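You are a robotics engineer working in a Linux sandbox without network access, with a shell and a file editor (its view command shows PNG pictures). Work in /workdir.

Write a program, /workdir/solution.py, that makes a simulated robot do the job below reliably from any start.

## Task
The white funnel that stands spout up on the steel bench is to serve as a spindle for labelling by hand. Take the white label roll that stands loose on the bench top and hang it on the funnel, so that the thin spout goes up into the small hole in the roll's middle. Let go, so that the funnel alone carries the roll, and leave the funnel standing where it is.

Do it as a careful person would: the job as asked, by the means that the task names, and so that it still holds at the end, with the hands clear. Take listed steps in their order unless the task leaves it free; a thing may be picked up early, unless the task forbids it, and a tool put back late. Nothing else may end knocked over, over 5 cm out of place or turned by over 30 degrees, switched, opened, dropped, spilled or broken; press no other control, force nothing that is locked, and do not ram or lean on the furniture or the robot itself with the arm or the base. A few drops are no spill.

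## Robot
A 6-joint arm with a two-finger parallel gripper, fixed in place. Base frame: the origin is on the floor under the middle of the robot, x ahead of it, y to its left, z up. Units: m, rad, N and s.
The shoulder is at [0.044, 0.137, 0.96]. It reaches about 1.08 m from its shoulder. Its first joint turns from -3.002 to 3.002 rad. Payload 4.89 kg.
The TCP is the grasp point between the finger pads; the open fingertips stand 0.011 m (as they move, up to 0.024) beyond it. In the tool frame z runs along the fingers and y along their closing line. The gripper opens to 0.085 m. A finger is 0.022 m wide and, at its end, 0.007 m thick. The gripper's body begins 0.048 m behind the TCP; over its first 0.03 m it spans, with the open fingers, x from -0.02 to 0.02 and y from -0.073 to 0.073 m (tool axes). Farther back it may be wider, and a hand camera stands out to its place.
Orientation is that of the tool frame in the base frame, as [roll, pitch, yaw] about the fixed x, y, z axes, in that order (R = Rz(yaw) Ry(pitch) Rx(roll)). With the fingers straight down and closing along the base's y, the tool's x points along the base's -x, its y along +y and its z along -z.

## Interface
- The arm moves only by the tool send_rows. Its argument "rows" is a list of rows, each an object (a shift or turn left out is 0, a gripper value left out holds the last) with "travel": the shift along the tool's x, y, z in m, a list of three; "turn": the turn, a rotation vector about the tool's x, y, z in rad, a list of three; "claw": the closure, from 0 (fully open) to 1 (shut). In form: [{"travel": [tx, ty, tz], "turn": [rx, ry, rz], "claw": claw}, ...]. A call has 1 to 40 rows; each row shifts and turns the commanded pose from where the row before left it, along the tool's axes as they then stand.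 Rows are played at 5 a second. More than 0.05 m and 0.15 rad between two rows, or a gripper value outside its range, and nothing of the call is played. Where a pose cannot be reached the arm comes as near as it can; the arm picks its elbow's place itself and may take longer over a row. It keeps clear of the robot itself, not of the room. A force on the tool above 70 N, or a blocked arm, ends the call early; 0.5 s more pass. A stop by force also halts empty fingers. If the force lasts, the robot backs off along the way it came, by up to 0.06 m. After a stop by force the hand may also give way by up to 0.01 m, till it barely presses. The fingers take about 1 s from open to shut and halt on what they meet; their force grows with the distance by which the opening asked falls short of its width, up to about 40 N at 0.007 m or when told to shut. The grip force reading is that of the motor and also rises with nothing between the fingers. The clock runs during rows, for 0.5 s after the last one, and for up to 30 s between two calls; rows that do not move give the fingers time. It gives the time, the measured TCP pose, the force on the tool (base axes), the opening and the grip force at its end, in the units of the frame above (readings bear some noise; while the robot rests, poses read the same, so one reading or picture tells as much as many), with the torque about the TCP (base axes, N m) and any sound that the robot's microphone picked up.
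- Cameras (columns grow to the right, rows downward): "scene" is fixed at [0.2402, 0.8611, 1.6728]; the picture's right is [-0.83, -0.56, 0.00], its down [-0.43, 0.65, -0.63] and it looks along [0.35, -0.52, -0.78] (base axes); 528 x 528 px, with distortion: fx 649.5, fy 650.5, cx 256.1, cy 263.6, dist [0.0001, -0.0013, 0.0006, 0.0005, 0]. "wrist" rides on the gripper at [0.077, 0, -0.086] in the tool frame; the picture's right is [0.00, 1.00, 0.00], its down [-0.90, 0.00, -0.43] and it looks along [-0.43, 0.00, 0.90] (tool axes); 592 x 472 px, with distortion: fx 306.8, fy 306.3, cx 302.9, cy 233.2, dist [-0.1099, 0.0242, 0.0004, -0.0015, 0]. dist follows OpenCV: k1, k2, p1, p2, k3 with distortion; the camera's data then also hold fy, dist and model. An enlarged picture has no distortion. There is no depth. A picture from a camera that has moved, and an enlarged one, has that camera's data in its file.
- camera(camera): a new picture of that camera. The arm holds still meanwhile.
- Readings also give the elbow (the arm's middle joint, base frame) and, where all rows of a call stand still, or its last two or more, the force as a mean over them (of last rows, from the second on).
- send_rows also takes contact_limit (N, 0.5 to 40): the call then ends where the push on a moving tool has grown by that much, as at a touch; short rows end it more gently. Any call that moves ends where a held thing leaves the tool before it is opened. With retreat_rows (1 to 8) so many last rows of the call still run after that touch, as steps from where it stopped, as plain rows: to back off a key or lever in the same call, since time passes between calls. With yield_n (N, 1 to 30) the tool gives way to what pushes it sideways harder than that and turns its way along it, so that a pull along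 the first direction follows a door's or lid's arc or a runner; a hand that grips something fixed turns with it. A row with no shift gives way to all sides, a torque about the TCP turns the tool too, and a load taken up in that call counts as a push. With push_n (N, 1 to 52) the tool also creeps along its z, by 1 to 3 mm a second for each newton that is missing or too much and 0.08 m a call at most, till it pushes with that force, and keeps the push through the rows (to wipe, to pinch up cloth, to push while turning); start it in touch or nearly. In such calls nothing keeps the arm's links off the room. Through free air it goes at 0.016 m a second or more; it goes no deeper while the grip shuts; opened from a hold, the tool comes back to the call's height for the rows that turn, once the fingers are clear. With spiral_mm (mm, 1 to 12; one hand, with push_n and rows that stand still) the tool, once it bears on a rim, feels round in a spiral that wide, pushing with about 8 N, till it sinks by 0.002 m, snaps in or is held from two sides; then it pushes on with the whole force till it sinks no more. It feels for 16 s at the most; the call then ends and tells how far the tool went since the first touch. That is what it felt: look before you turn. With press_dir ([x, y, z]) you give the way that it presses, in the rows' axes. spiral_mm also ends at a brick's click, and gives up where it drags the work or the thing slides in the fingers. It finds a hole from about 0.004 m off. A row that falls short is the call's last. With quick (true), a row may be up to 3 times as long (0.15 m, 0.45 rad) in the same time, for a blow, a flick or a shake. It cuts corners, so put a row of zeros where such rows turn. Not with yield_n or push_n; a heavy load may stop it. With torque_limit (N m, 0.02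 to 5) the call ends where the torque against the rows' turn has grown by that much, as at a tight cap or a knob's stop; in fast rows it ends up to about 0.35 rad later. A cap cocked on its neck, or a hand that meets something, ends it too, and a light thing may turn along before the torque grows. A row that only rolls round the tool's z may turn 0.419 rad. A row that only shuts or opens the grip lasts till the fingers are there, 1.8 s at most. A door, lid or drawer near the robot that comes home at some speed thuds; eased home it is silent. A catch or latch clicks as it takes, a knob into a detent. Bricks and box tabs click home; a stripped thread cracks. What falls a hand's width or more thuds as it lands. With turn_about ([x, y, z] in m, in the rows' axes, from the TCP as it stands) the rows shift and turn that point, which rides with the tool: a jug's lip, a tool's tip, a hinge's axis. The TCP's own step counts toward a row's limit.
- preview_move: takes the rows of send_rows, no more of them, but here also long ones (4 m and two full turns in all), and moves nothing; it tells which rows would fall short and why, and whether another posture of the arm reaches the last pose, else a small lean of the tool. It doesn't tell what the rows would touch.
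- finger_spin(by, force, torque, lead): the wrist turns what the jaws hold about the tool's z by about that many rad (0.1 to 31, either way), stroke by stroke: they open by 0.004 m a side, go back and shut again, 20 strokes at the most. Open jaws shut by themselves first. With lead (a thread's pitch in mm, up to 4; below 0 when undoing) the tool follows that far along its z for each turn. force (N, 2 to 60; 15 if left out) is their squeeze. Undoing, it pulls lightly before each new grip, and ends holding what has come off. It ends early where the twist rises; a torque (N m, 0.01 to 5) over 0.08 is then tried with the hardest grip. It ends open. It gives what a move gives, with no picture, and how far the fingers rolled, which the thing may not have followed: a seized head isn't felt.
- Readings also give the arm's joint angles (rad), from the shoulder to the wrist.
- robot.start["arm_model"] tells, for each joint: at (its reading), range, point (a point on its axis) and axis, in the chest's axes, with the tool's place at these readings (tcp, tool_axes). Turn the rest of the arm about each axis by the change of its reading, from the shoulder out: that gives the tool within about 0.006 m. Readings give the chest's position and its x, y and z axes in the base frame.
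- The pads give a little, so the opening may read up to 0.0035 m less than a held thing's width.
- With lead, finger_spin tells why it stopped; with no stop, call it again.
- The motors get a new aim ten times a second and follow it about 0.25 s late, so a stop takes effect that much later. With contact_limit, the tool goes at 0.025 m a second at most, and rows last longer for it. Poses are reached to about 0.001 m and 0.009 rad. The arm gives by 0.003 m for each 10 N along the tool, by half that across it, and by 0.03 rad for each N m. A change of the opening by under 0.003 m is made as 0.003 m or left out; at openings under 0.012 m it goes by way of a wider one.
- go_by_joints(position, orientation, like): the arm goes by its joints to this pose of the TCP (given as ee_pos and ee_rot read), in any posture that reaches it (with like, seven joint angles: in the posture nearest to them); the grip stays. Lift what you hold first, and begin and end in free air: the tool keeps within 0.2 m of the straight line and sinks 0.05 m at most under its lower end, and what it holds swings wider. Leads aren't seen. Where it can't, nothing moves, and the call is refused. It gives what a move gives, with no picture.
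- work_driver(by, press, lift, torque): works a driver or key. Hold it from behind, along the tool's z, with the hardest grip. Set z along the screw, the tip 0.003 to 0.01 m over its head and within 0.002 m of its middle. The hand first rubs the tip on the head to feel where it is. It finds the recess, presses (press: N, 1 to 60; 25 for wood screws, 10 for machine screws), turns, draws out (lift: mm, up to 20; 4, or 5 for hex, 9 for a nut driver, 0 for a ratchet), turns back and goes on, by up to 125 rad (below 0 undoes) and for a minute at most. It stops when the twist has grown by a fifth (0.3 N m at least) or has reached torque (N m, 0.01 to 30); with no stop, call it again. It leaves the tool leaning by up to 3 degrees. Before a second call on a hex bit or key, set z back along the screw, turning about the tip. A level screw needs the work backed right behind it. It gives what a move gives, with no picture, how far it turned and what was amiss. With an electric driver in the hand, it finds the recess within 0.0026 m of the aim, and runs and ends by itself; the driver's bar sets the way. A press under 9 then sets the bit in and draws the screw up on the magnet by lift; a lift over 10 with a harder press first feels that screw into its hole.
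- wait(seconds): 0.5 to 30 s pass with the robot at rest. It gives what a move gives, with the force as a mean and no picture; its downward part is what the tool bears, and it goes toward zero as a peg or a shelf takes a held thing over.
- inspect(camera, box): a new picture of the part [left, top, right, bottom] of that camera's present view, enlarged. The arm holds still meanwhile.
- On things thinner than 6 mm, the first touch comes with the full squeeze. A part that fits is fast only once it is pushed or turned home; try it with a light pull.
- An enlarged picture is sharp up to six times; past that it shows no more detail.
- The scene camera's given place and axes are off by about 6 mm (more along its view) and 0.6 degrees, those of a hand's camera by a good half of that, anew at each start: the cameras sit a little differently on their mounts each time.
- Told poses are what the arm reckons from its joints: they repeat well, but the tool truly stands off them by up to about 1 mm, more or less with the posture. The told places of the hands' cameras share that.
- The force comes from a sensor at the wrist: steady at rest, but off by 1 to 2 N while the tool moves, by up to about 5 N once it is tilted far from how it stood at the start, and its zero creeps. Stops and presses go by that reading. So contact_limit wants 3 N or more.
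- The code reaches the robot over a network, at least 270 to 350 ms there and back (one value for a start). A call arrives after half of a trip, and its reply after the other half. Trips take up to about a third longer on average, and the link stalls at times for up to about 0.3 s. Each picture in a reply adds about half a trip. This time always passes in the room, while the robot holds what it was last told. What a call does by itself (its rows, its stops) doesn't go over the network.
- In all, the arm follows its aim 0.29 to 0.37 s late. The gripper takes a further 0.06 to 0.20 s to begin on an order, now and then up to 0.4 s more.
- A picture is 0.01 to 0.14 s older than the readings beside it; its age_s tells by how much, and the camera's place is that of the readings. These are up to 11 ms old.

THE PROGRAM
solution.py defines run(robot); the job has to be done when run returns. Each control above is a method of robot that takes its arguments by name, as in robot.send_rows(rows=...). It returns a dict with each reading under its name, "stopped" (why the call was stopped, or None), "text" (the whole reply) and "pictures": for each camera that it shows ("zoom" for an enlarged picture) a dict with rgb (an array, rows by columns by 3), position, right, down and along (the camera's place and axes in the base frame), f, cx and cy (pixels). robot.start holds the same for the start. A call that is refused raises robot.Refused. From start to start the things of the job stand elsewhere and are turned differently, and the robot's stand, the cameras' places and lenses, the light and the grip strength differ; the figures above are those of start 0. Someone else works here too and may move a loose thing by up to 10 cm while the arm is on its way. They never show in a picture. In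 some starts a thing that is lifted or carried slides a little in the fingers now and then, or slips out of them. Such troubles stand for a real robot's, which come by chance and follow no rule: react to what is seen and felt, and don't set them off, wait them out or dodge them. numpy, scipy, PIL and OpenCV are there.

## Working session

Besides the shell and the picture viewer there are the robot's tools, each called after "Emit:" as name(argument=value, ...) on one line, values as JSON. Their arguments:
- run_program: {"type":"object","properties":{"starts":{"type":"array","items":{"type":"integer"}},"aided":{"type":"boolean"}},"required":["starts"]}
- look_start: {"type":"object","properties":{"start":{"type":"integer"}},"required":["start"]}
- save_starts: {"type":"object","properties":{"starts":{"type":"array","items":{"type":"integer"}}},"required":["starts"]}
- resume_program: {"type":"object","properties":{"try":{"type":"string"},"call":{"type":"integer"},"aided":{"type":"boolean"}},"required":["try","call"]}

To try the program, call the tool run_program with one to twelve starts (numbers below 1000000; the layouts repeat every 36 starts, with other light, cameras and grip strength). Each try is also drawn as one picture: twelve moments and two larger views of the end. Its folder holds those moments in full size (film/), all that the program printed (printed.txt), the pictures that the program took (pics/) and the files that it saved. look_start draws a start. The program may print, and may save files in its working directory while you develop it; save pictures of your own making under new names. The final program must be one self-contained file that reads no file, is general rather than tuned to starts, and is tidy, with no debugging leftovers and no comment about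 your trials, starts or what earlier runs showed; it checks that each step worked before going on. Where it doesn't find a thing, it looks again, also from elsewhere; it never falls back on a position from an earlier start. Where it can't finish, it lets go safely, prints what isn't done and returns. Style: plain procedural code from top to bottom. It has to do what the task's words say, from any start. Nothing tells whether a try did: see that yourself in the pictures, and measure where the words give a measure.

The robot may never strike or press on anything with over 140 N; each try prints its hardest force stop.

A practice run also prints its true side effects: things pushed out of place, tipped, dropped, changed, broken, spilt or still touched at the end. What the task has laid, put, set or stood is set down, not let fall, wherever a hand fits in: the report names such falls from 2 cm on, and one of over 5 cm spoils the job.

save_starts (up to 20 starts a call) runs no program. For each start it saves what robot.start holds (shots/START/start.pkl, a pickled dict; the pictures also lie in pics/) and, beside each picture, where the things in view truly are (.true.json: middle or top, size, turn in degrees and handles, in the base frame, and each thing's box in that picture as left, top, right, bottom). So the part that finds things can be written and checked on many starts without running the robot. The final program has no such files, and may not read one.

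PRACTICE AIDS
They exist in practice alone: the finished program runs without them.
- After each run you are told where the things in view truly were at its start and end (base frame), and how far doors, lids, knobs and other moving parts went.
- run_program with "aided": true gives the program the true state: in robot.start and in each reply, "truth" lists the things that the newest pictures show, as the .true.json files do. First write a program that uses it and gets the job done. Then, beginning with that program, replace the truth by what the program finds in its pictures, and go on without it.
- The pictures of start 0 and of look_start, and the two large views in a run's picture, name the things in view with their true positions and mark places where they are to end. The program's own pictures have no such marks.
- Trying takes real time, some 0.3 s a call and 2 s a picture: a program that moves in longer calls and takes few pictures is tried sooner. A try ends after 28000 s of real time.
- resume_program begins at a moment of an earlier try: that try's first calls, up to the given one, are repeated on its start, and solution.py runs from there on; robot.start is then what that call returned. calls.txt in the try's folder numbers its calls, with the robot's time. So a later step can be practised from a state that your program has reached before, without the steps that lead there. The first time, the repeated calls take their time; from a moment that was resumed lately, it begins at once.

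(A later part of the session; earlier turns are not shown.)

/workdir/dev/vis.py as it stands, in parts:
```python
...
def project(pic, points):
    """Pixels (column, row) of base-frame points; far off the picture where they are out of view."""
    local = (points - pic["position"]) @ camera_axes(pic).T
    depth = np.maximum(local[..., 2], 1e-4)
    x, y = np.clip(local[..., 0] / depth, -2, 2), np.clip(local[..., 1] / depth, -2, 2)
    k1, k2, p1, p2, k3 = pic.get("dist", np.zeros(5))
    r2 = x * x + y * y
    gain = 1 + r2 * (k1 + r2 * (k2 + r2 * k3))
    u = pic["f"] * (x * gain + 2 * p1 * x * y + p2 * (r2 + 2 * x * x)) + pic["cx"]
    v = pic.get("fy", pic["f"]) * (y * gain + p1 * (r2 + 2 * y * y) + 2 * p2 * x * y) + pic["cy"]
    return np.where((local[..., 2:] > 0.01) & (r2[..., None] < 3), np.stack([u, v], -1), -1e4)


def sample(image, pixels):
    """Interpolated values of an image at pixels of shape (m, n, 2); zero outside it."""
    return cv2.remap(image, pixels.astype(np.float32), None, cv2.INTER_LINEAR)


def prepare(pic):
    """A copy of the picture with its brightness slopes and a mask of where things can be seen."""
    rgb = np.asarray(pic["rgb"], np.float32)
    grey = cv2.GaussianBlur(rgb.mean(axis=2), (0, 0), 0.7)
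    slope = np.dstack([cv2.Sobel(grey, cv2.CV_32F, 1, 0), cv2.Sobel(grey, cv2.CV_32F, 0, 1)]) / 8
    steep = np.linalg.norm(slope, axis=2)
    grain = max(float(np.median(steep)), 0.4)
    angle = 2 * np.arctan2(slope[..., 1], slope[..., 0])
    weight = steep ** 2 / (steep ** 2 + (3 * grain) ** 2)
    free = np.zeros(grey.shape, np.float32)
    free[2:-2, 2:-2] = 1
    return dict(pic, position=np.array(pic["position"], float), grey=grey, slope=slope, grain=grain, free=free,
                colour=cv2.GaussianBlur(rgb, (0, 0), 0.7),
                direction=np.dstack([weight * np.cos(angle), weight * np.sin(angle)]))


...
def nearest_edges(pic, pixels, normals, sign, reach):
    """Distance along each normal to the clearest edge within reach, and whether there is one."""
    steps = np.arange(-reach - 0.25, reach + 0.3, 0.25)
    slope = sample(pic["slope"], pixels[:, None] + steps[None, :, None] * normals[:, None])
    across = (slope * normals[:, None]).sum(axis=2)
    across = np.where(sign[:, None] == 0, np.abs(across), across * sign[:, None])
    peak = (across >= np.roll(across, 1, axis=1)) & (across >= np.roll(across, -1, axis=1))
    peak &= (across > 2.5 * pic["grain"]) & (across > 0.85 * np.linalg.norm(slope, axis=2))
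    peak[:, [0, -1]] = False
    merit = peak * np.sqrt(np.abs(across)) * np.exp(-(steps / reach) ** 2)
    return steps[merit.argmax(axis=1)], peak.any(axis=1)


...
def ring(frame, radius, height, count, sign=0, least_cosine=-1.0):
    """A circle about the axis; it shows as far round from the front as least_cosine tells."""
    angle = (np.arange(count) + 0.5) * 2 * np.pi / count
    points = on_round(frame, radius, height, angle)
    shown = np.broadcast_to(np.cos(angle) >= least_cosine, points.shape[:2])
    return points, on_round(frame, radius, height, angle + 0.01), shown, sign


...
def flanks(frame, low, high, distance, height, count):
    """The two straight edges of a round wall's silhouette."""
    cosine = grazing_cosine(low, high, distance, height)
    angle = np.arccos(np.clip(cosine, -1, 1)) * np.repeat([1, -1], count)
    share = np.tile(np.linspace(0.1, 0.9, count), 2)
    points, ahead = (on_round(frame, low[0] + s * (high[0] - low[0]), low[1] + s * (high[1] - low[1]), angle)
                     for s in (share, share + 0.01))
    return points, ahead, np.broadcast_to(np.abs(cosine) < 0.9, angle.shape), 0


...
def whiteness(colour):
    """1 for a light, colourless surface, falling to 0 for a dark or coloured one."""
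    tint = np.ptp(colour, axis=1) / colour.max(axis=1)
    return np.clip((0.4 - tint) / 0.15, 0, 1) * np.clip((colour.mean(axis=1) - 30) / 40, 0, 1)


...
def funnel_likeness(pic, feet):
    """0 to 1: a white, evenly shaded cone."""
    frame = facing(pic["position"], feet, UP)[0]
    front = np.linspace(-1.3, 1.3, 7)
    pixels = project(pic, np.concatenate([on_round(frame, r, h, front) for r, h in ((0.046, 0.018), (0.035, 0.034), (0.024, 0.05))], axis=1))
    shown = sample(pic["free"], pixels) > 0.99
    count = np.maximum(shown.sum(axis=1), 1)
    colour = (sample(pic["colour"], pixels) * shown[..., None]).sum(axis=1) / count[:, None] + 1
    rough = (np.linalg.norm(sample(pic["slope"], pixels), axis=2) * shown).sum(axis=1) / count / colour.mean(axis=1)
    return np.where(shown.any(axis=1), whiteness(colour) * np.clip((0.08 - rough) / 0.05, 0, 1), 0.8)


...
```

```bash
cd /workdir/dev; cat > main.py <<'E'
"""Hang the label roll on the spout of the upturned funnel.

The roll is taken across its sides with the hand tilted so that the hand camera looks down through
its core. Things are found by laying their outlines on the edges in a picture: roughly with the
scene camera, exactly with the hand camera, whose mount is first measured against the finger pads.
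"""
import cv2
import numpy as np
from scipy.spatial.transform import Rotation

UP = np.array([0.0, 0.0, 1.0])
DEG = np.pi / 180

# Sizes in metres. Heights on a thing count from its foot.
BENCH_Z = 0.90
ROLL_R, CORE_R, BORE_R, ROLL_H = 0.035, 0.014, 0.0124, 0.058
RIM_R, RIM_Z, CONE_R, CONE_Z = 0.0575, 0.001, 0.056, 0.003
NECK_R, NECK_Z, TIP_R, TIP_BORE_R, TIP_Z = 0.008, 0.075, 0.0057, 0.0044, 0.125
SEAT_Z = 0.068  # where the funnel's cone is as wide as the roll's bore
PAD_HALF_WIDTH, PAD_THICKNESS, PAD_SKIN, PAD_END, PAD_CORNER = 0.0105, 0.0066, 0.0003, 0.0107, 0.0083

# The hand's attitude is a swing (its heading less the bearing from the arm's base) and a tilt
# (of the fingers from straight down, with the camera on top).
SWING, TILT = 8 * DEG, 42 * DEG
GRIP_DEPTH = 0.022  # of the TCP under the roll's upper face
TRAVEL_Z = BENCH_Z + 0.19  # the empty hand clears the spout at this height
HOVER = 0.014  # of the carried roll over the spout's tip
GOOD_SCORE = 0.45


# ---------------------------------------------------------------- pictures

def unit(v):
    return v / np.maximum(np.linalg.norm(v, axis=-1, keepdims=True), 1e-9)


def camera_axes(pic):
    return np.array([pic["right"], pic["down"], pic["along"]], float)


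def project(pic, points):
    """Pixels (column, row) of base-frame points; far off the picture where they are out of view."""
    local = (points - pic["position"]) @ camera_axes(pic).T
    depth = np.maximum(local[..., 2], 1e-4)
    x, y = np.clip(local[..., 0] / depth, -2, 2), np.clip(local[..., 1] / depth, -2, 2)
    k1, k2, p1, p2, k3 = pic["dist"]
    r2 = x * x + y * y
    gain = 1 + r2 * (k1 + r2 * (k2 + r2 * k3))
    u = pic["f"] * (x * gain + 2 * p1 * x * y + p2 * (r2 + 2 * x * x)) + pic["cx"]
    v = pic["fy"] * (y * gain + p1 * (r2 + 2 * y * y) + 2 * p2 * x * y) + pic["cy"]
    return np.where((local[..., 2:] > 0.01) & (r2[..., None] < 3), np.stack([u, v], -1), -1e4)


def sample(image, pixels):
    """Interpolated values of an image at pixels of shape (m, n, 2); zero outside it."""
    return cv2.remap(image, pixels.astype(np.float32), None, cv2.INTER_LINEAR)


def prepare(pic, shift=(0, 0, 0)):
    """The picture with its edges worked out, and its camera moved by shift (in its own axes)."""
    colour = cv2.GaussianBlur(np.asarray(pic["rgb"], np.float32), (0, 0), 0.7)
    grey = colour.mean(axis=2)
    slope = np.dstack([cv2.Sobel(grey, cv2.CV_32F, 1, 0), cv2.Sobel(grey, cv2.CV_32F, 0, 1)]) / 8
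    steep = np.linalg.norm(slope, axis=2)
    grain = max(float(np.median(steep)), 0.4)
    angle = 2 * np.arctan2(slope[..., 1], slope[..., 0])
    weight = steep ** 2 / (steep ** 2 + (3 * grain) ** 2)
    free = np.zeros(grey.shape, np.float32)
    free[2:-2, 2:-2] = 1
    return dict(pic, position=pic["position"] + np.array(shift) @ camera_axes(pic),
                fy=pic.get("fy", pic["f"]), dist=np.array(pic.get("dist", np.zeros(5)), float),
                colour=colour, grey=grey, slope=slope, grain=grain, free=free,
                direction=np.dstack([weight * np.cos(angle), weight * np.sin(angle)]))


def plane_grid(pic, z, near, radius, pitch=2):
    """Points of the level plane at z, about pitch pixels apart, that lie within radius of near."""
    rows, columns = pic["grey"].shape
    pixels = np.stack(np.meshgrid(np.arange(0.0, columns, pitch), np.arange(0.0, rows, pitch)), -1)
    matrix = np.array([[pic["f"], 0, pic["cx"]], [0, pic["fy"], pic["cy"]], [0, 0, 1]])
    flat = cv2.undistortPoints(pixels.reshape(-1, 1, 2), matrix, pic["dist"])[:, 0]
    rays = np.c_[flat, np.ones(len(flat))] @ camera_axes(pic)
    rays = rays[rays[:, 2] < -0.1]
    points = pic["position"] + rays * (z - pic["position"][2]) / rays[:, 2:]
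    return points[np.linalg.norm(points[:, :2] - near[:2], axis=1) < radius]


# ---------------------------------------------------------------- outlines
# An outline is a list of parts, each for many placings at once: points on an edge, points a step
# further along it, which of them show, and the sign of the brightness step there (0: either).

def facing(pic, feet, axes):
    """Frames of round things, turned to the camera, with its distance from and height along their axes."""
    axes = np.broadcast_to(axes, feet.shape)
    height = ((pic["position"] - feet) * axes).sum(axis=1, keepdims=True)
    across = pic["position"] - feet - height * axes + [1e-7, 2e-7, 0]
    front = unit(across)
    frame = [v[:, None] for v in (feet, front, np.cross(axes, front), axes)]
    return frame, np.linalg.norm(across, axis=1, keepdims=True), height


def on_round(frame, radius, height, angle):
    foot, front, side, axis = frame
    radius, height, angle = (np.asarray(v)[..., None] for v in (radius, height, angle))
    return foot + radius * (np.cos(angle) * front + np.sin(angle) * side) + height * axis


def ring(frame, radius, height, count, sign=0, least_cosine=-1.0):
    """A circle about the axis; it shows as far round from the front as least_cosine tells."""
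    angle = (np.arange(count) + 0.5) * 2 * np.pi / count
    points = on_round(frame, radius, height, angle)
    shown = np.broadcast_to(np.cos(angle) >= least_cosine, points.shape[:2])
    return points, on_round(frame, radius, height, angle + 0.01), shown, sign


def grazing_cosine(low, high, distance, height):
    """Cosine of the angle at which the view grazes a round wall from low to high (radius, height)."""
    slant = (low[0] - high[0]) / (high[1] - low[1])
    return (low[0] - slant * (height - low[1])) / distance


def flanks(frame, low, high, distance, height, count):
    """The two straight edges of a round wall's silhouette."""
    cosine = grazing_cosine(low, high, distance, height)
    angle = np.arccos(np.clip(cosine, -1, 1)) * np.repeat([1, -1], count)
    share = np.tile(np.linspace(0.1, 0.9, count), 2)
    points, ahead = (on_round(frame, low[0] + s * (high[0] - low[0]), low[1] + s * (high[1] - low[1]), angle)
                     for s in (share, share + 0.01))
    return points, ahead, np.broadcast_to(np.abs(cosine) < 0.9, angle.shape), 0


def roll_frames(pic, poses):
    """A roll's pose is the middle of its upper (or nearer) face, then its axis out of that face."""
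    axes = unit(poses[:, 3:])
    return facing(pic, poses[:, :3] - ROLL_H * axes, axes)


def roll_outline(pic, poses, detail):
    """Two groups of parts: the roll's body, and its core."""
    frame, distance, height = roll_frames(pic, poses)
    wall = (ROLL_R, 0.0), (ROLL_R, ROLL_H)
    body = [ring(frame, ROLL_R, ROLL_H, 20 * detail),
            flanks(frame, *wall, distance, height, 4 * detail),
            ring(frame, ROLL_R, 0.0, 20 * detail, 0, grazing_cosine(*wall, distance, height) + 0.1)]
    return body, [ring(frame, CORE_R, ROLL_H, 8 * detail, -1), ring(frame, BORE_R, ROLL_H, 8 * detail, -1)]


def held_roll_outline(pic, poses, detail):
    """What shows of a roll between the fingers: its face, and the bore's far end through the core."""
    frame, distance, height = roll_frames(pic, poses)
    points, ahead, _, sign = ring(frame, BORE_R, 0.0, 12 * detail, 1)
    at_face = points + (pic["position"] - points) * (ROLL_H / height)[..., None] - poses[:, None, :3]
    far_end = points, ahead, np.linalg.norm(at_face, axis=2) < BORE_R - 0.001, sign
    core = [ring(frame, CORE_R, ROLL_H, 8 * detail, -1), ring(frame, BORE_R, ROLL_H, 8 * detail, -1)]
    return [ring(frame, ROLL_R, ROLL_H, 20 * detail), far_end], core


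def funnel_frames(pic, places):
    return facing(pic, np.c_[places, np.full(len(places), BENCH_Z)], UP)


def tip_outline(pic, places, detail):
    """Two groups of parts: the outer and the inner edge of the spout's tip."""
    frame = funnel_frames(pic, places)[0]
    return [ring(frame, TIP_R, TIP_Z, 6 * detail)], [ring(frame, TIP_BORE_R, TIP_Z, 6 * detail)]


def funnel_outline(pic, places, detail):
    """Two groups of parts: the funnel's cone, and its spout."""
    frame, distance, height = funnel_frames(pic, places)
    cone, spout = ((CONE_R, CONE_Z), (NECK_R, NECK_Z)), ((NECK_R, NECK_Z), (TIP_R, TIP_Z))
    outer, inner = tip_outline(pic, places, detail)
    return ([ring(frame, RIM_R, RIM_Z, 30 * detail, 0, grazing_cosine(*cone, distance, height)),
             flanks(frame, *cone, distance, height, 5 * detail)],
            [flanks(frame, *spout, distance, height, 6 * detail)] + outer + inner)


def pad_outline(tcp, axes, opening, shifts):
    """The edges of the open finger pads, moved against each shift of the hand camera."""
    w, inner, outer = PAD_HALF_WIDTH, opening / 2 - PAD_SKIN, opening / 2 + PAD_THICKNESS
    edges = [((w, outer - 0.001, PAD_CORNER), (w, inner + 0.002, PAD_CORNER)),
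             ((0.006, inner, PAD_END), (-0.006, inner, PAD_END)),
             ((-w, inner, 0.002), (-w, inner, -0.02)),
             ((w, outer, 0.0), (w, outer, PAD_CORNER - 0.002))]
    outline = []
    for side in (1, -1):
        for edge in edges:
            a, b = (tcp + axes @ (np.array(end) * [1, side, 1]) for end in edge)
            points = np.linspace(a, b, 8) - shifts[:, None]
            outline.append((points, points + 0.01 * (b - a), np.ones(points.shape[:2], bool), -side))
    return outline


# ---------------------------------------------------------------- fitting outlines to pictures

def outline_pixels(pic, outline):
    """Pixels, edge normals, visibility and signs of all points of an outline."""
    points, ahead, shown = (np.concatenate([part[k] for part in outline], axis=1) for k in range(3))
    pixels = project(pic, points)
    normals = unit(project(pic, ahead) - pixels)[..., ::-1] * [1, -1]
    signs = np.concatenate([np.full(part[0].shape[1], part[3]) for part in outline])
    return pixels, normals, shown & (sample(pic["free"], pixels) > 0.99), signs


def agreement(pic, groups, field):
    """For each placing, how well the picture's edges run along both groups of an outline (0 to 1)."""
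    product = 1.0
    for outline in groups:
        pixels, normals, shown, signs = outline_pixels(pic, outline)
        found, nx, ny = sample(field, pixels), normals[..., 0], normals[..., 1]
        along = (found[..., 0] * (nx * nx - ny * ny) + found[..., 1] * 2 * nx * ny) * shown
        product = product * np.maximum(along.sum(axis=1) / np.maximum(shown.sum(axis=1), 0.35 * len(signs)), 0)
    return np.sqrt(product)


def nearest_edges(pic, pixels, normals, signs, reach):
    """Distance along each normal to the clearest edge within reach, and whether there is one."""
    steps = np.arange(-reach - 0.25, reach + 0.3, 0.25)
    slope = sample(pic["slope"], pixels[:, None] + steps[None, :, None] * normals[:, None])
    across = (slope * normals[:, None]).sum(axis=2)
    across = np.where(signs[:, None] == 0, np.abs(across), across * signs[:, None])
    peak = (across >= np.roll(across, 1, axis=1)) & (across >= np.roll(across, -1, axis=1))
    peak &= (across > 2.5 * pic["grain"]) & (across > 0.85 * np.linalg.norm(slope, axis=2))
    peak[:, [0, -1]] = False
    merit = peak * np.sqrt(np.abs(across)) * np.exp(-(steps / reach) ** 2)
    return steps[merit.argmax(axis=1)], peak.any(axis=1)


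def fit(pic, model, guess, spread, reaches):
    """Move a model's parameters, each by about its spread at most, till its outline lies on edges.

    Returns them with the share of the outline that found an edge."""
    spread = np.array(spread, float)
    values = np.array(guess, float)
    nudges = np.vstack([np.zeros(len(spread)), np.diag(spread * 0.01)])
    for reach in reaches:
        pixels, normals, shown, signs = outline_pixels(pic, model(values + nudges))
        gap, found = nearest_edges(pic, pixels[0], normals[0], signs, reach)
        found &= shown.all(axis=0)
        rates = ((pixels[1:] - pixels[0]) * normals[0]).sum(axis=2).T / 0.01
        step = np.zeros(len(spread))
        for _ in range(4):
            weighted = rates.T * found / (1 + ((gap - rates @ step) / (0.3 * reach)) ** 2)
            step = np.linalg.solve(weighted @ rates + np.eye(len(spread)), weighted @ gap + (guess - values) / spread)
        values += step * spread
    return values, found.sum() / max(shown[0].sum(), 1)


def search(pic, outline_of, likeness_of, starts, spread, reaches=(3, 3, 2, 2, 1.5)):
    """The placings near starts that the picture bears out best, as (score, parameters), best first."""
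    field = cv2.GaussianBlur(pic["direction"], (0, 0), 1.2)
    scores = np.zeros(len(starts))
    for first in range(0, len(starts), 4000):
        batch = np.arange(first, min(first + 4000, len(starts)))
        likeness = likeness_of(pic, starts[batch])
        batch, likeness = batch[likeness > 0.2], likeness[likeness > 0.2]
        if len(batch):
            scores[batch] = likeness * agreement(pic, outline_of(pic, starts[batch], 1), field)
    results = []
    while len(results) < 6 and scores.size and scores.max() > 0.03:
        start = starts[scores.argmax()]
        scores[(np.abs(starts - start) < 1.5 * np.array(spread)).all(axis=1)] = 0
        values = fit(pic, lambda v: sum(outline_of(pic, v, 4), []), start, spread, reaches)[0][None]
        score = likeness_of(pic, values) * agreement(pic, outline_of(pic, values, 4), pic["direction"])
        results.append((float(score[0]), values[0]))
    return sorted(results, key=lambda result: -result[0])


def best(results):
    return results[0][1] if results and results[0][0] > GOOD_SCORE else None


def mean_over(pic, image, points):
    """Mean of an image (with channels) over those points of each placing that are in view."""
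    pixels = project(pic, points)
    shown = (sample(pic["free"], pixels) > 0.99)[..., None]
    return (sample(image, pixels) * shown).sum(axis=1) / np.maximum(shown.sum(axis=1), 1)


def whiteness(colour):
    """1 for a light, colourless surface, falling to 0 for a dark or coloured one."""
    tint = np.ptp(colour, axis=1) / (colour.max(axis=1) + 1)
    return np.clip((0.4 - tint) / 0.15, 0, 1) * np.clip((colour.mean(axis=1) - 30) / 40, 0, 1)


def roll_likeness(pic, poses):
    """0 to 1: a white face, turned to the camera, with a dark, brownish core in its middle."""
    frame, distance, height = roll_frames(pic, poses)
    face = mean_over(pic, pic["colour"], ring(frame, 0.024, ROLL_H, 8)[0])
    core = (mean_over(pic, pic["colour"], ring(frame, 0.011, ROLL_H, 8)[0]) + 1) / (face + 1)
    darker = np.clip((0.85 - core.mean(axis=1)) / 0.3, 0, 1)
    browner = np.clip((1 - core[:, 2] / core[:, 0]) / 0.15, 0, 1)
    return whiteness(face) * darker * (0.5 + 0.5 * browner) * (height - ROLL_H > 0.2 * distance)[:, 0]


def funnel_likeness(pic, places):
    """0 to 1: a white, evenly shaded cone."""
    frame = funnel_frames(pic, places)[0]
    height = np.repeat([0.018, 0.034, 0.05], 7)
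    radius = np.interp(height, [CONE_Z, NECK_Z], [CONE_R, NECK_R])
    points = on_round(frame, radius, height, np.tile(np.linspace(-1.3, 1.3, 7), 3))
    means = mean_over(pic, np.dstack([pic["colour"], np.linalg.norm(pic["slope"], axis=2)]), points)
    roughness = means[:, 3] / (means[:, :3].mean(axis=1) + 1)
    return whiteness(means[:, :3]) * np.clip((0.08 - roughness) / 0.05, 0, 1)


# ---------------------------------------------------------------- finding things in one picture

def heading(angle):
    return np.array([np.cos(angle), np.sin(angle), 0.0])


def with_axis(faces, axis):
    return np.c_[faces, np.tile(axis, (len(faces), 1))]


def middle(roll):
    return roll[:3] - ROLL_H / 2 * unit(roll[3:])


def find_funnels(pic, near, radius):
    starts = plane_grid(pic, BENCH_Z + NECK_Z, near, radius)[:, :2]
    return search(pic, funnel_outline, funnel_likeness, starts, [0.005] * 2)


def find_rolls(pic, near, radius):
    """Rolls that stand on the bench; failing that, also such as lean on something or lie on their side."""
    faces = plane_grid(pic, BENCH_Z + ROLL_H, near, radius)
    results = search(pic, roll_outline, roll_likeness, with_axis(faces, UP), [0.005, 0.005, 0.0001] + [0.001] * 3)
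    if results and results[0][0] > 0.7:
        return results
    starts = [np.zeros((0, 6))]
    for lean, count, raised in ((0, 1, 0.008), (15, 8, 0), (30, 12, 0), (50, 16, 0), (70, 18, 0), (90, 24, 0)):
        z = BENCH_Z + raised + ROLL_R * np.sin(lean * DEG) + ROLL_H * np.cos(lean * DEG)
        faces = plane_grid(pic, z, near, radius)
        pixels = project(pic, faces[:, None])[:, 0].round().astype(int)
        lighter = cv2.dilate(pic["grey"], np.ones((61, 61), np.uint8))
        core = (pic["grey"] < 0.6 * lighter) & (pic["colour"][..., 0] > 1.15 * pic["colour"][..., 2])
        faces = faces[cv2.dilate(core.astype(np.uint8), np.ones((9, 9), np.uint8))[pixels[:, 1], pixels[:, 0]] > 0]
        for angle in np.arange(count) * 2 * np.pi / count:
            starts.append(with_axis(faces, np.sin(lean * DEG) * heading(angle) + np.cos(lean * DEG) * UP))
    results += search(pic, roll_outline, roll_likeness, np.vstack(starts), [0.005, 0.005, 0.001] + [0.1] * 3,
                      (5, 4, 3, 3, 2, 2, 1.5))
    return sorted(results, key=lambda result: -result[0])


def find_held_roll(pic, tcp, axes):
    """The pose of the roll between the fingers, wherever it has slid to, or None."""
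    starts = []
    for lean in np.arange(10, 81, 5) * DEG:
        axis = axes @ [np.sin(lean), 0, -np.cos(lean)]
        across, along = np.meshgrid(np.arange(-0.02, 0.0201, 0.001), np.arange(0.002, 0.042, 0.002))
        faces = tcp + along.reshape(-1, 1) * axis + across.reshape(-1, 1) * np.cross(axes[:, 1], axis)
        starts.append(with_axis(faces, axis))
    return best(search(pic, held_roll_outline, roll_likeness, np.vstack(starts), [0.002] * 3 + [0.05] * 3,
                       (7, 6, 5, 4, 3, 3, 2, 2, 1.5)))


def disc_mask(pic, roll, radius, heights):
    """For each height along the roll's axis, the pixels inside a circle about it."""
    frame = roll_frames(pic, roll[None])[0]
    masks = np.zeros((len(heights),) + pic["grey"].shape, np.uint8)
    for mask, height in zip(masks, heights):
        cv2.fillConvexPoly(mask, project(pic, ring(frame, radius, height, 36)[0])[0].round().astype(np.int32), 1)
    return masks > 0


def find_tip(pic, roll):
    """The funnel's place from the tip of its spout, seen in or through the roll's bore, or None."""
    axis = unit(roll[3:])
    depth = min((roll[2] - BENCH_Z - TIP_Z) / axis[2], ROLL_H)
    window = disc_mask(pic, roll, BORE_R - 0.0005, [ROLL_H, ROLL_H - max(depth, 0)]).all(axis=0)
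    pic = dict(pic, free=pic["free"] * window)
    starts = plane_grid(pic, BENCH_Z + TIP_Z, roll[:3] - depth * axis, 0.016, 1)[:, :2]
    return best(search(pic, tip_outline, lambda _, places: np.ones(len(places)), starts, [0.001] * 2, (2, 1.5, 1, 1)))


def hangs_on_funnel(pic, funnel):
    """Whether the picture shows the roll at the height of its seat, with the spout's tip in its bore."""
    faces = plane_grid(pic, BENCH_Z + SEAT_Z + ROLL_H, funnel, 0.05)
    roll = best(search(pic, roll_outline, roll_likeness, with_axis(faces, UP), [0.004] * 3 + [0.08] * 3,
                       (5, 4, 3, 3, 2, 2, 1.5)))
    return roll is not None and abs(roll[2] - BENCH_Z - SEAT_Z - ROLL_H) < 0.015 and find_tip(pic, roll) is not None


def find_camera_shift(pic, tcp, axes, opening):
    """The hand camera's true place less its told one, in its own axes, and the share of the pads seen."""
    def model(shifts):
        return pad_outline(tcp, axes, opening, shifts @ camera_axes(pic))

    across, along = np.arange(-0.012, 0.0121, 0.001), np.arange(-0.024, 0.0241, 0.001)
    shifts = np.stack(np.meshgrid(across, across, along), -1).reshape(-1, 3)
    pixels, normals, _, signs = outline_pixels(pic, model(shifts))
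    slope = cv2.GaussianBlur(pic["slope"] / (pic["grey"][..., None] + 20), (0, 0), 1.2)
    contrast = np.tanh((sample(slope, pixels) * normals).sum(axis=2) * signs / 0.05).mean(axis=1)
    return fit(pic, model, shifts[contrast.argmax()], [0.003] * 3, (3, 2, 2, 1.5))
E
cat > c2.py <<'E'
import pickle,glob,json,os,time
from main import *
import main
from PIL import Image
def funnel_true(f):
    a=np.radians(f['yaw']);return np.array(f['centre'][:2]+[.9])-.01*np.array([np.cos(a),np.sin(a),0])
def pose(r): return np.array(r['ee_pos']),Rotation.from_euler('xyz',r['ee_rot']).as_matrix()
def load(run):
    log=pickle.load(open(run+'/log.pkl','rb'));out=[];shift=None
    for t,r,tr in log:
        if t=='fun_far': shift,q=find_camera_shift(prepare(r['pictures']['wrist']),*pose(r),r['opening'])
    for t,r,tr in log:
        for k,p in r['pictures'].items():
            out.append((t,k,prepare(p,shift*(k!='scene')),r,tr))
    return out,shift,q
def draw(pic,outline,k=4,pad=15):
    px,n,sh,sg=outline_pixels(pic,outline);px=px[0][sh[0]]
    lo=np.maximum(px.min(0).astype(int)-pad,0);hi=px.max(0).astype(int)+pad
    im=cv2.resize(np.ascontiguousarray(pic['rgb'][lo[1]:hi[1],lo[0]:hi[0]]),None,fx=k,fy=k,interpolation=cv2.INTER_CUBIC)
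    for p in px: cv2.circle(im,tuple(np.round((p-lo+.5)*k-.5).astype(int)),1,(255,0,0),-1)
    return im
def sheet(ims,W=4,size=450,name='../m.png'):
    im=Image.new('RGB',(W*size,((len(ims)+W-1)//W)*size))
    for i,a in enumerate(ims):
        a=Image.fromarray(a);k=size/max(a.size);a=a.resize((int(a.width*k),int(a.height*k)),Image.BICUBIC);im.paste(a,((i%W)*size,(i//W)*size))
    im.save(name)
LAST=[]
_b=main.best
def b(res):
    LAST.append(round(res[0][0],2) if res else 0);return _b(res)
main.best=b
E
cat > t4.py <<'E'
from c2 import *
R=[];Q=[]
for s in sorted(int(s) for s in os.listdir('../shots')):
    d=pickle.load(open(f'../shots/{s}/start.pkl','rb'));pic=prepare(d['pictures']['scene'])
    t={x['name']:x for x in json.load(open(f'../shots/{s}/pics/000_scene.true.json'))['things']}
    o=[s]
    for fn,g in((find_rolls,np.array(t['label roll']['centre'])),(find_funnels,funnel_true(t['funnel']))):
        t0=time.time();F=fn(pic,np.zeros(3),1.3)
        e=[np.linalg.norm(f[1][:2]-g[:2]) for f in F]
        o+=[max([f[0] for f,x in zip(F,e) if x<.05]+[0]),max([f[0] for f,x in zip(F,e) if x>=.05]+[0]),time.time()-t0]
    R.append(o)
R=np.array(R);np.set_printoptions(suppress=True,precision=2,linewidth=200)
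print(R[np.argsort(R[:,1]-R[:,2])[:4]]);print(R[np.argsort(R[:,4]-R[:,5])[:8]]);print(R.min(0),R.max(0))
E
cat > t5.py <<'E'
from c2 import *
np.set_printoptions(suppress=True,precision=1,linewidth=200)
for run in sorted(glob.glob('../runs/006*')):
    L,shift,q=load(run);print(run,(shift*1000).round(1),round(q,2))
    for t,k,p,r,tr in L:
        if k!='wrist':continue
        c=np.array(tr['label roll']['centre']);f=funnel_true(tr['funnel']);t0=time.time();LAST.clear()
        if t in('roll_far','roll_near'):
            F=find_rolls(p,c,.2);o=(round(F[0][0],2),(middle(F[0][1])-c)*1000)
        elif t in('fun_far',):
            F=find_funnels(p,f,.2);o=([round(x[0],2) for x in F[:3]],(F[0][1]-f[:2])*1000)
        elif t in('roll_in','lifted','over','part','seated'):
            v=find_held_roll(p,*pose(r));o=None
            if v is not None:
                tip=find_tip(p,v);o=((middle(v)-c)*1000,round(np.degrees(np.arccos(unit(v[3:])[2])),1),tr['label roll']['tilt'],None if tip is None else (tip-f[:2])*1000)
        elif t in('after','after2'): o=hangs_on_funnel(p,f)
        else: continue
        print('  ',t,o,LAST,round(time.time()-t0,1))
E
python t4.py > o4.txt & python t5.py | sed 's/array//g;s/np.float64//g'; wait; cat o4.txt
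```

```text
../runs/006_start0 [-4.5  1.  -3. ] 0.97
   fun_far ([0.8, 0.34, 0.34], ([-0.8, -0.5])) [] 0.7
   roll_far (0.94, ([-1.4, -2.4,  0. ])) [] 0.2
   roll_near (0.97, ([-1.1, -1.4,  0.1])) [] 0.4
   roll_in (([-0.9, -0.9, -0.3]), (0.2), 0, None) [0.9, 0.19] 0.8
   lifted (([-0.3, -0.2, -0.7]), (0.3), 0, None) [0.91, 0.15] 0.4
   over (([-1.1,  0.2, -0.4]), (2.8), 3, ([-1.4, -0.6])) [0.91, 0.94] 0.3
   part (([-1. , -0.3, -0.2]), (2.8), 3, ([-1. , -0.6])) [0.9, 0.77] 0.2
   seated (([-1.5,  0.3, -0.4]), (2.9), 3, ([-1. ,  0.1])) [0.88, 0.99] 0.4
   after True [0.98, 0.97] 0.4
   after2 True [0.92, 0.92] 0.3
../runs/006_start1 [-0.7 -3.5  1.8] 0.88
   fun_far ([0.79, 0.41, 0.34], ([0.7, 1.3])) [] 0.7
   roll_far (0.95, ([-1.9, -0.1,  0. ])) [] 0.3
   roll_near (0.95, ([-1.6, -0.3,  0. ])) [] 0.4
   roll_in (([-1.1, -0.3,  0.1]), (0.1), 0, None) [0.92, 0.12] 0.7
   lifted (([-0.4, -0.4, -0.3]), (1.0), 1, None) [0.95, 0.25] 0.4
   over (([-0.7,  0.2, -0.5]), (1.5), 2, ([-0.8,  0.3])) [0.93, 0.83] 0.3
   part (([-0. , -0.1, -0.1]), (1.4), 2, ([-0.6, -0.1])) [0.94, 0.71] 0.4
   seated (([ 0.1, -0.1,  0.1]), (1.9), 2, ([-0.8,  0.1])) [0.91, 0.99] 0.4
   after True [0.95, 0.96] 0.2
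   after2 True [0.96, 0.85] 0.2
../runs/006_start12 [-4.8 -3.2  1.5] 0.91
   fun_far ([0.79, 0.79, 0.38], ([0.5, 2.8])) [] 0.6
   roll_far (0.93, ([-1.5,  0.5,  0. ])) [] 0.2
   roll_near (0.95, ([-0.4,  0.1,  0.1])) [] 0.4
   roll_in (([-0.4,  0.2,  0.9]), (0.2), 0, None) [0.93, 0.25] 0.7
   lifted (([-0.6, -0.5,  0.7]), (0.2), 0, None) [0.95, 0.18] 0.3
   over (([-0.5, -0. ,  0.8]), (0.2), 0, ([-0.3,  0.7])) [0.96, 0.98] 0.2
   part (([-0.8,  0.6,  1.4]), (0.2), 0, ([-0.6,  0.7])) [0.96, 0.64] 0.3
   seated (([-0.8, -0.3,  1.2]), (0.3), 0, ([-0.2,  0.3])) [0.94, 0.99] 0.3
   after True [0.96, 0.98] 0.2
   after2 True [0.95, 0.94] 0.2
../runs/006_start3 [-3.2  1.7 -7.9] 0.98
   fun_far ([0.8, 0.37, 0.32], ([0.3, 0.2])) [] 0.6
   roll_far (0.92, ([-1. , -1.2,  0. ])) [] 0.2
   roll_near (0.96, ([-0.4, -0.6,  0.1])) [] 0.4
   roll_in (([-0. , -0.2,  0.7]), (0.1), 0, None) [0.9, 0.36] 0.6
   lifted (([-0.1, -0.2,  0.9]), (0.7), 1, None) [0.91, 0.14] 0.3
   over (([-0.1, -0. ,  0.5]), (0.4), 0, ([-0.1, -0.5])) [0.91, 0.95] 0.3
   part (([-0.2,  0.4,  0.5]), (0.5), 0, ([-0. , -0.5])) [0.91, 0.77] 0.4
   seated (([0. , 0.4, 0.9]), (0.2), 0, ([ 0.2, -0.4])) [0.88, 0.99] 0.4
   after True [0.94, 0.98] 0.3
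   after2 True [0.93, 0.93] 0.3
../runs/006_start4 [ 4.1 -0.2 10.7] 0.88
   fun_far ([0.78, 0.78, 0.27], ([ 1. , -0.1])) [] 0.7
   roll_far (0.91, ([ 1.4, -1.6,  0. ])) [] 0.2
   roll_near (0.85, ([ 0.6, -0.6,  0.1])) [] 0.4
   roll_in (([ 0.6, -0.5,  1.2]), (0.2), 0, None) [0.95, 0.0] 0.9
   lifted (([ 0.5, -0.3,  1. ]), (0.7), 0, None) [0.96, 0.25] 0.4
   over (([ 0. , -0.4,  1.1]), (0.7), 0, ([-0. , -0.6])) [0.96, 0.97] 0.4
   part (([ 0.6, -1.1,  0.8]), (0.7), 1, ([ 0.2, -1. ])) [0.97, 0.73] 0.4
   seated (([-0. , -0.6,  1.4]), (0.8), 1, ([ 0.7, -0.9])) [0.88, 0.94] 0.4
   after True [0.95, 0.97] 0.3
   after2 True [0.91, 0.93] 0.3
../runs/006_start7 [ 1.  -0.5  8.9] 0.78
   fun_far ([0.79, 0.78, 0.35], ([0. , 1.8])) [] 0.7
   roll_far (0.93, ([-0.1, -0.7,  0. ])) [] 0.3
   roll_near (0.9, ([ 0.2, -0.5,  0.1])) [] 0.4
   roll_in (([ 0.2, -0. ,  0.6]), (0.4), 0, None) [0.94, 0.01] 0.7
   lifted (([ 0.4, -0.3,  0.5]), (0.4), 0, None) [0.92, 0.08] 0.4
   roll_far (0.93, ([-0.7, -0.8,  0. ])) [] 0.3
   roll_near (0.93, ([ 0. , -0.2,  0.1])) [] 0.4
   roll_in (([-0.1,  0.3,  0.4]), (0.4), 0, None) [0.93, 0.0] 0.8
   roll_far (0.86, ([-0.6, -0.5,  0. ])) [] 0.3
   roll_near (0.92, ([ 0.2, -0.2,  0.1])) [] 0.4
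   roll_in (([0.2, 0.4, 0.6]), (0.3), 0, None) [0.92, 0.01] 0.8
   lifted (([0.7, 0.2, 0.3]), (0.5), 0, None) [0.92, 0.07] 0.3
   over (([0.3, 0.1, 0.3]), (7.5), 8, ([-0.2,  0.2])) [0.96, 0.77] 0.2
   part (([0.6, 0.3, 0.8]), (7.1), 7, ([0.1, 0.1])) [0.96, 0.68] 0.3
   seated (([ 0.4, -0.4,  0.8]), (6.9), 7, ([0.9, 0.4])) [0.9, 0.97] 0.4
   after True [0.93, 0.96] 0.3
   after2 True [0.95, 0.85] 0.2
[[ 8.    0.73  0.3   1.37  0.75  0.    1.88]
 [ 3.    0.76  0.32  0.37  0.71  0.48  1.78]
 [15.    0.87  0.2   0.36  0.62  0.    1.72]
 [ 9.    0.89  0.21  0.28  0.78  0.    1.1 ]]
[[37.    0.91  0.17  0.29  0.58  0.41  1.47]
 [ 3.    0.76  0.32  0.37  0.71  0.48  1.78]
 [11.    0.94  0.09  0.34  0.65  0.43  1.74]
 [14.    0.89  0.13  0.27  0.65  0.41  1.06]
 [ 0.    0.91  0.15  0.37  0.55  0.3   1.71]
 [23.    0.9   0.14  0.26  0.7   0.41  1.36]
 [12.    0.93  0.12  0.32  0.7   0.39  1.5 ]
 [28.    0.91  0.12  0.28  0.74  0.41  1.34]]
[0.   0.73 0.   0.2  0.55 0.   0.96] [73.    0.95  0.32  1.37  0.85  0.48  1.88]
```

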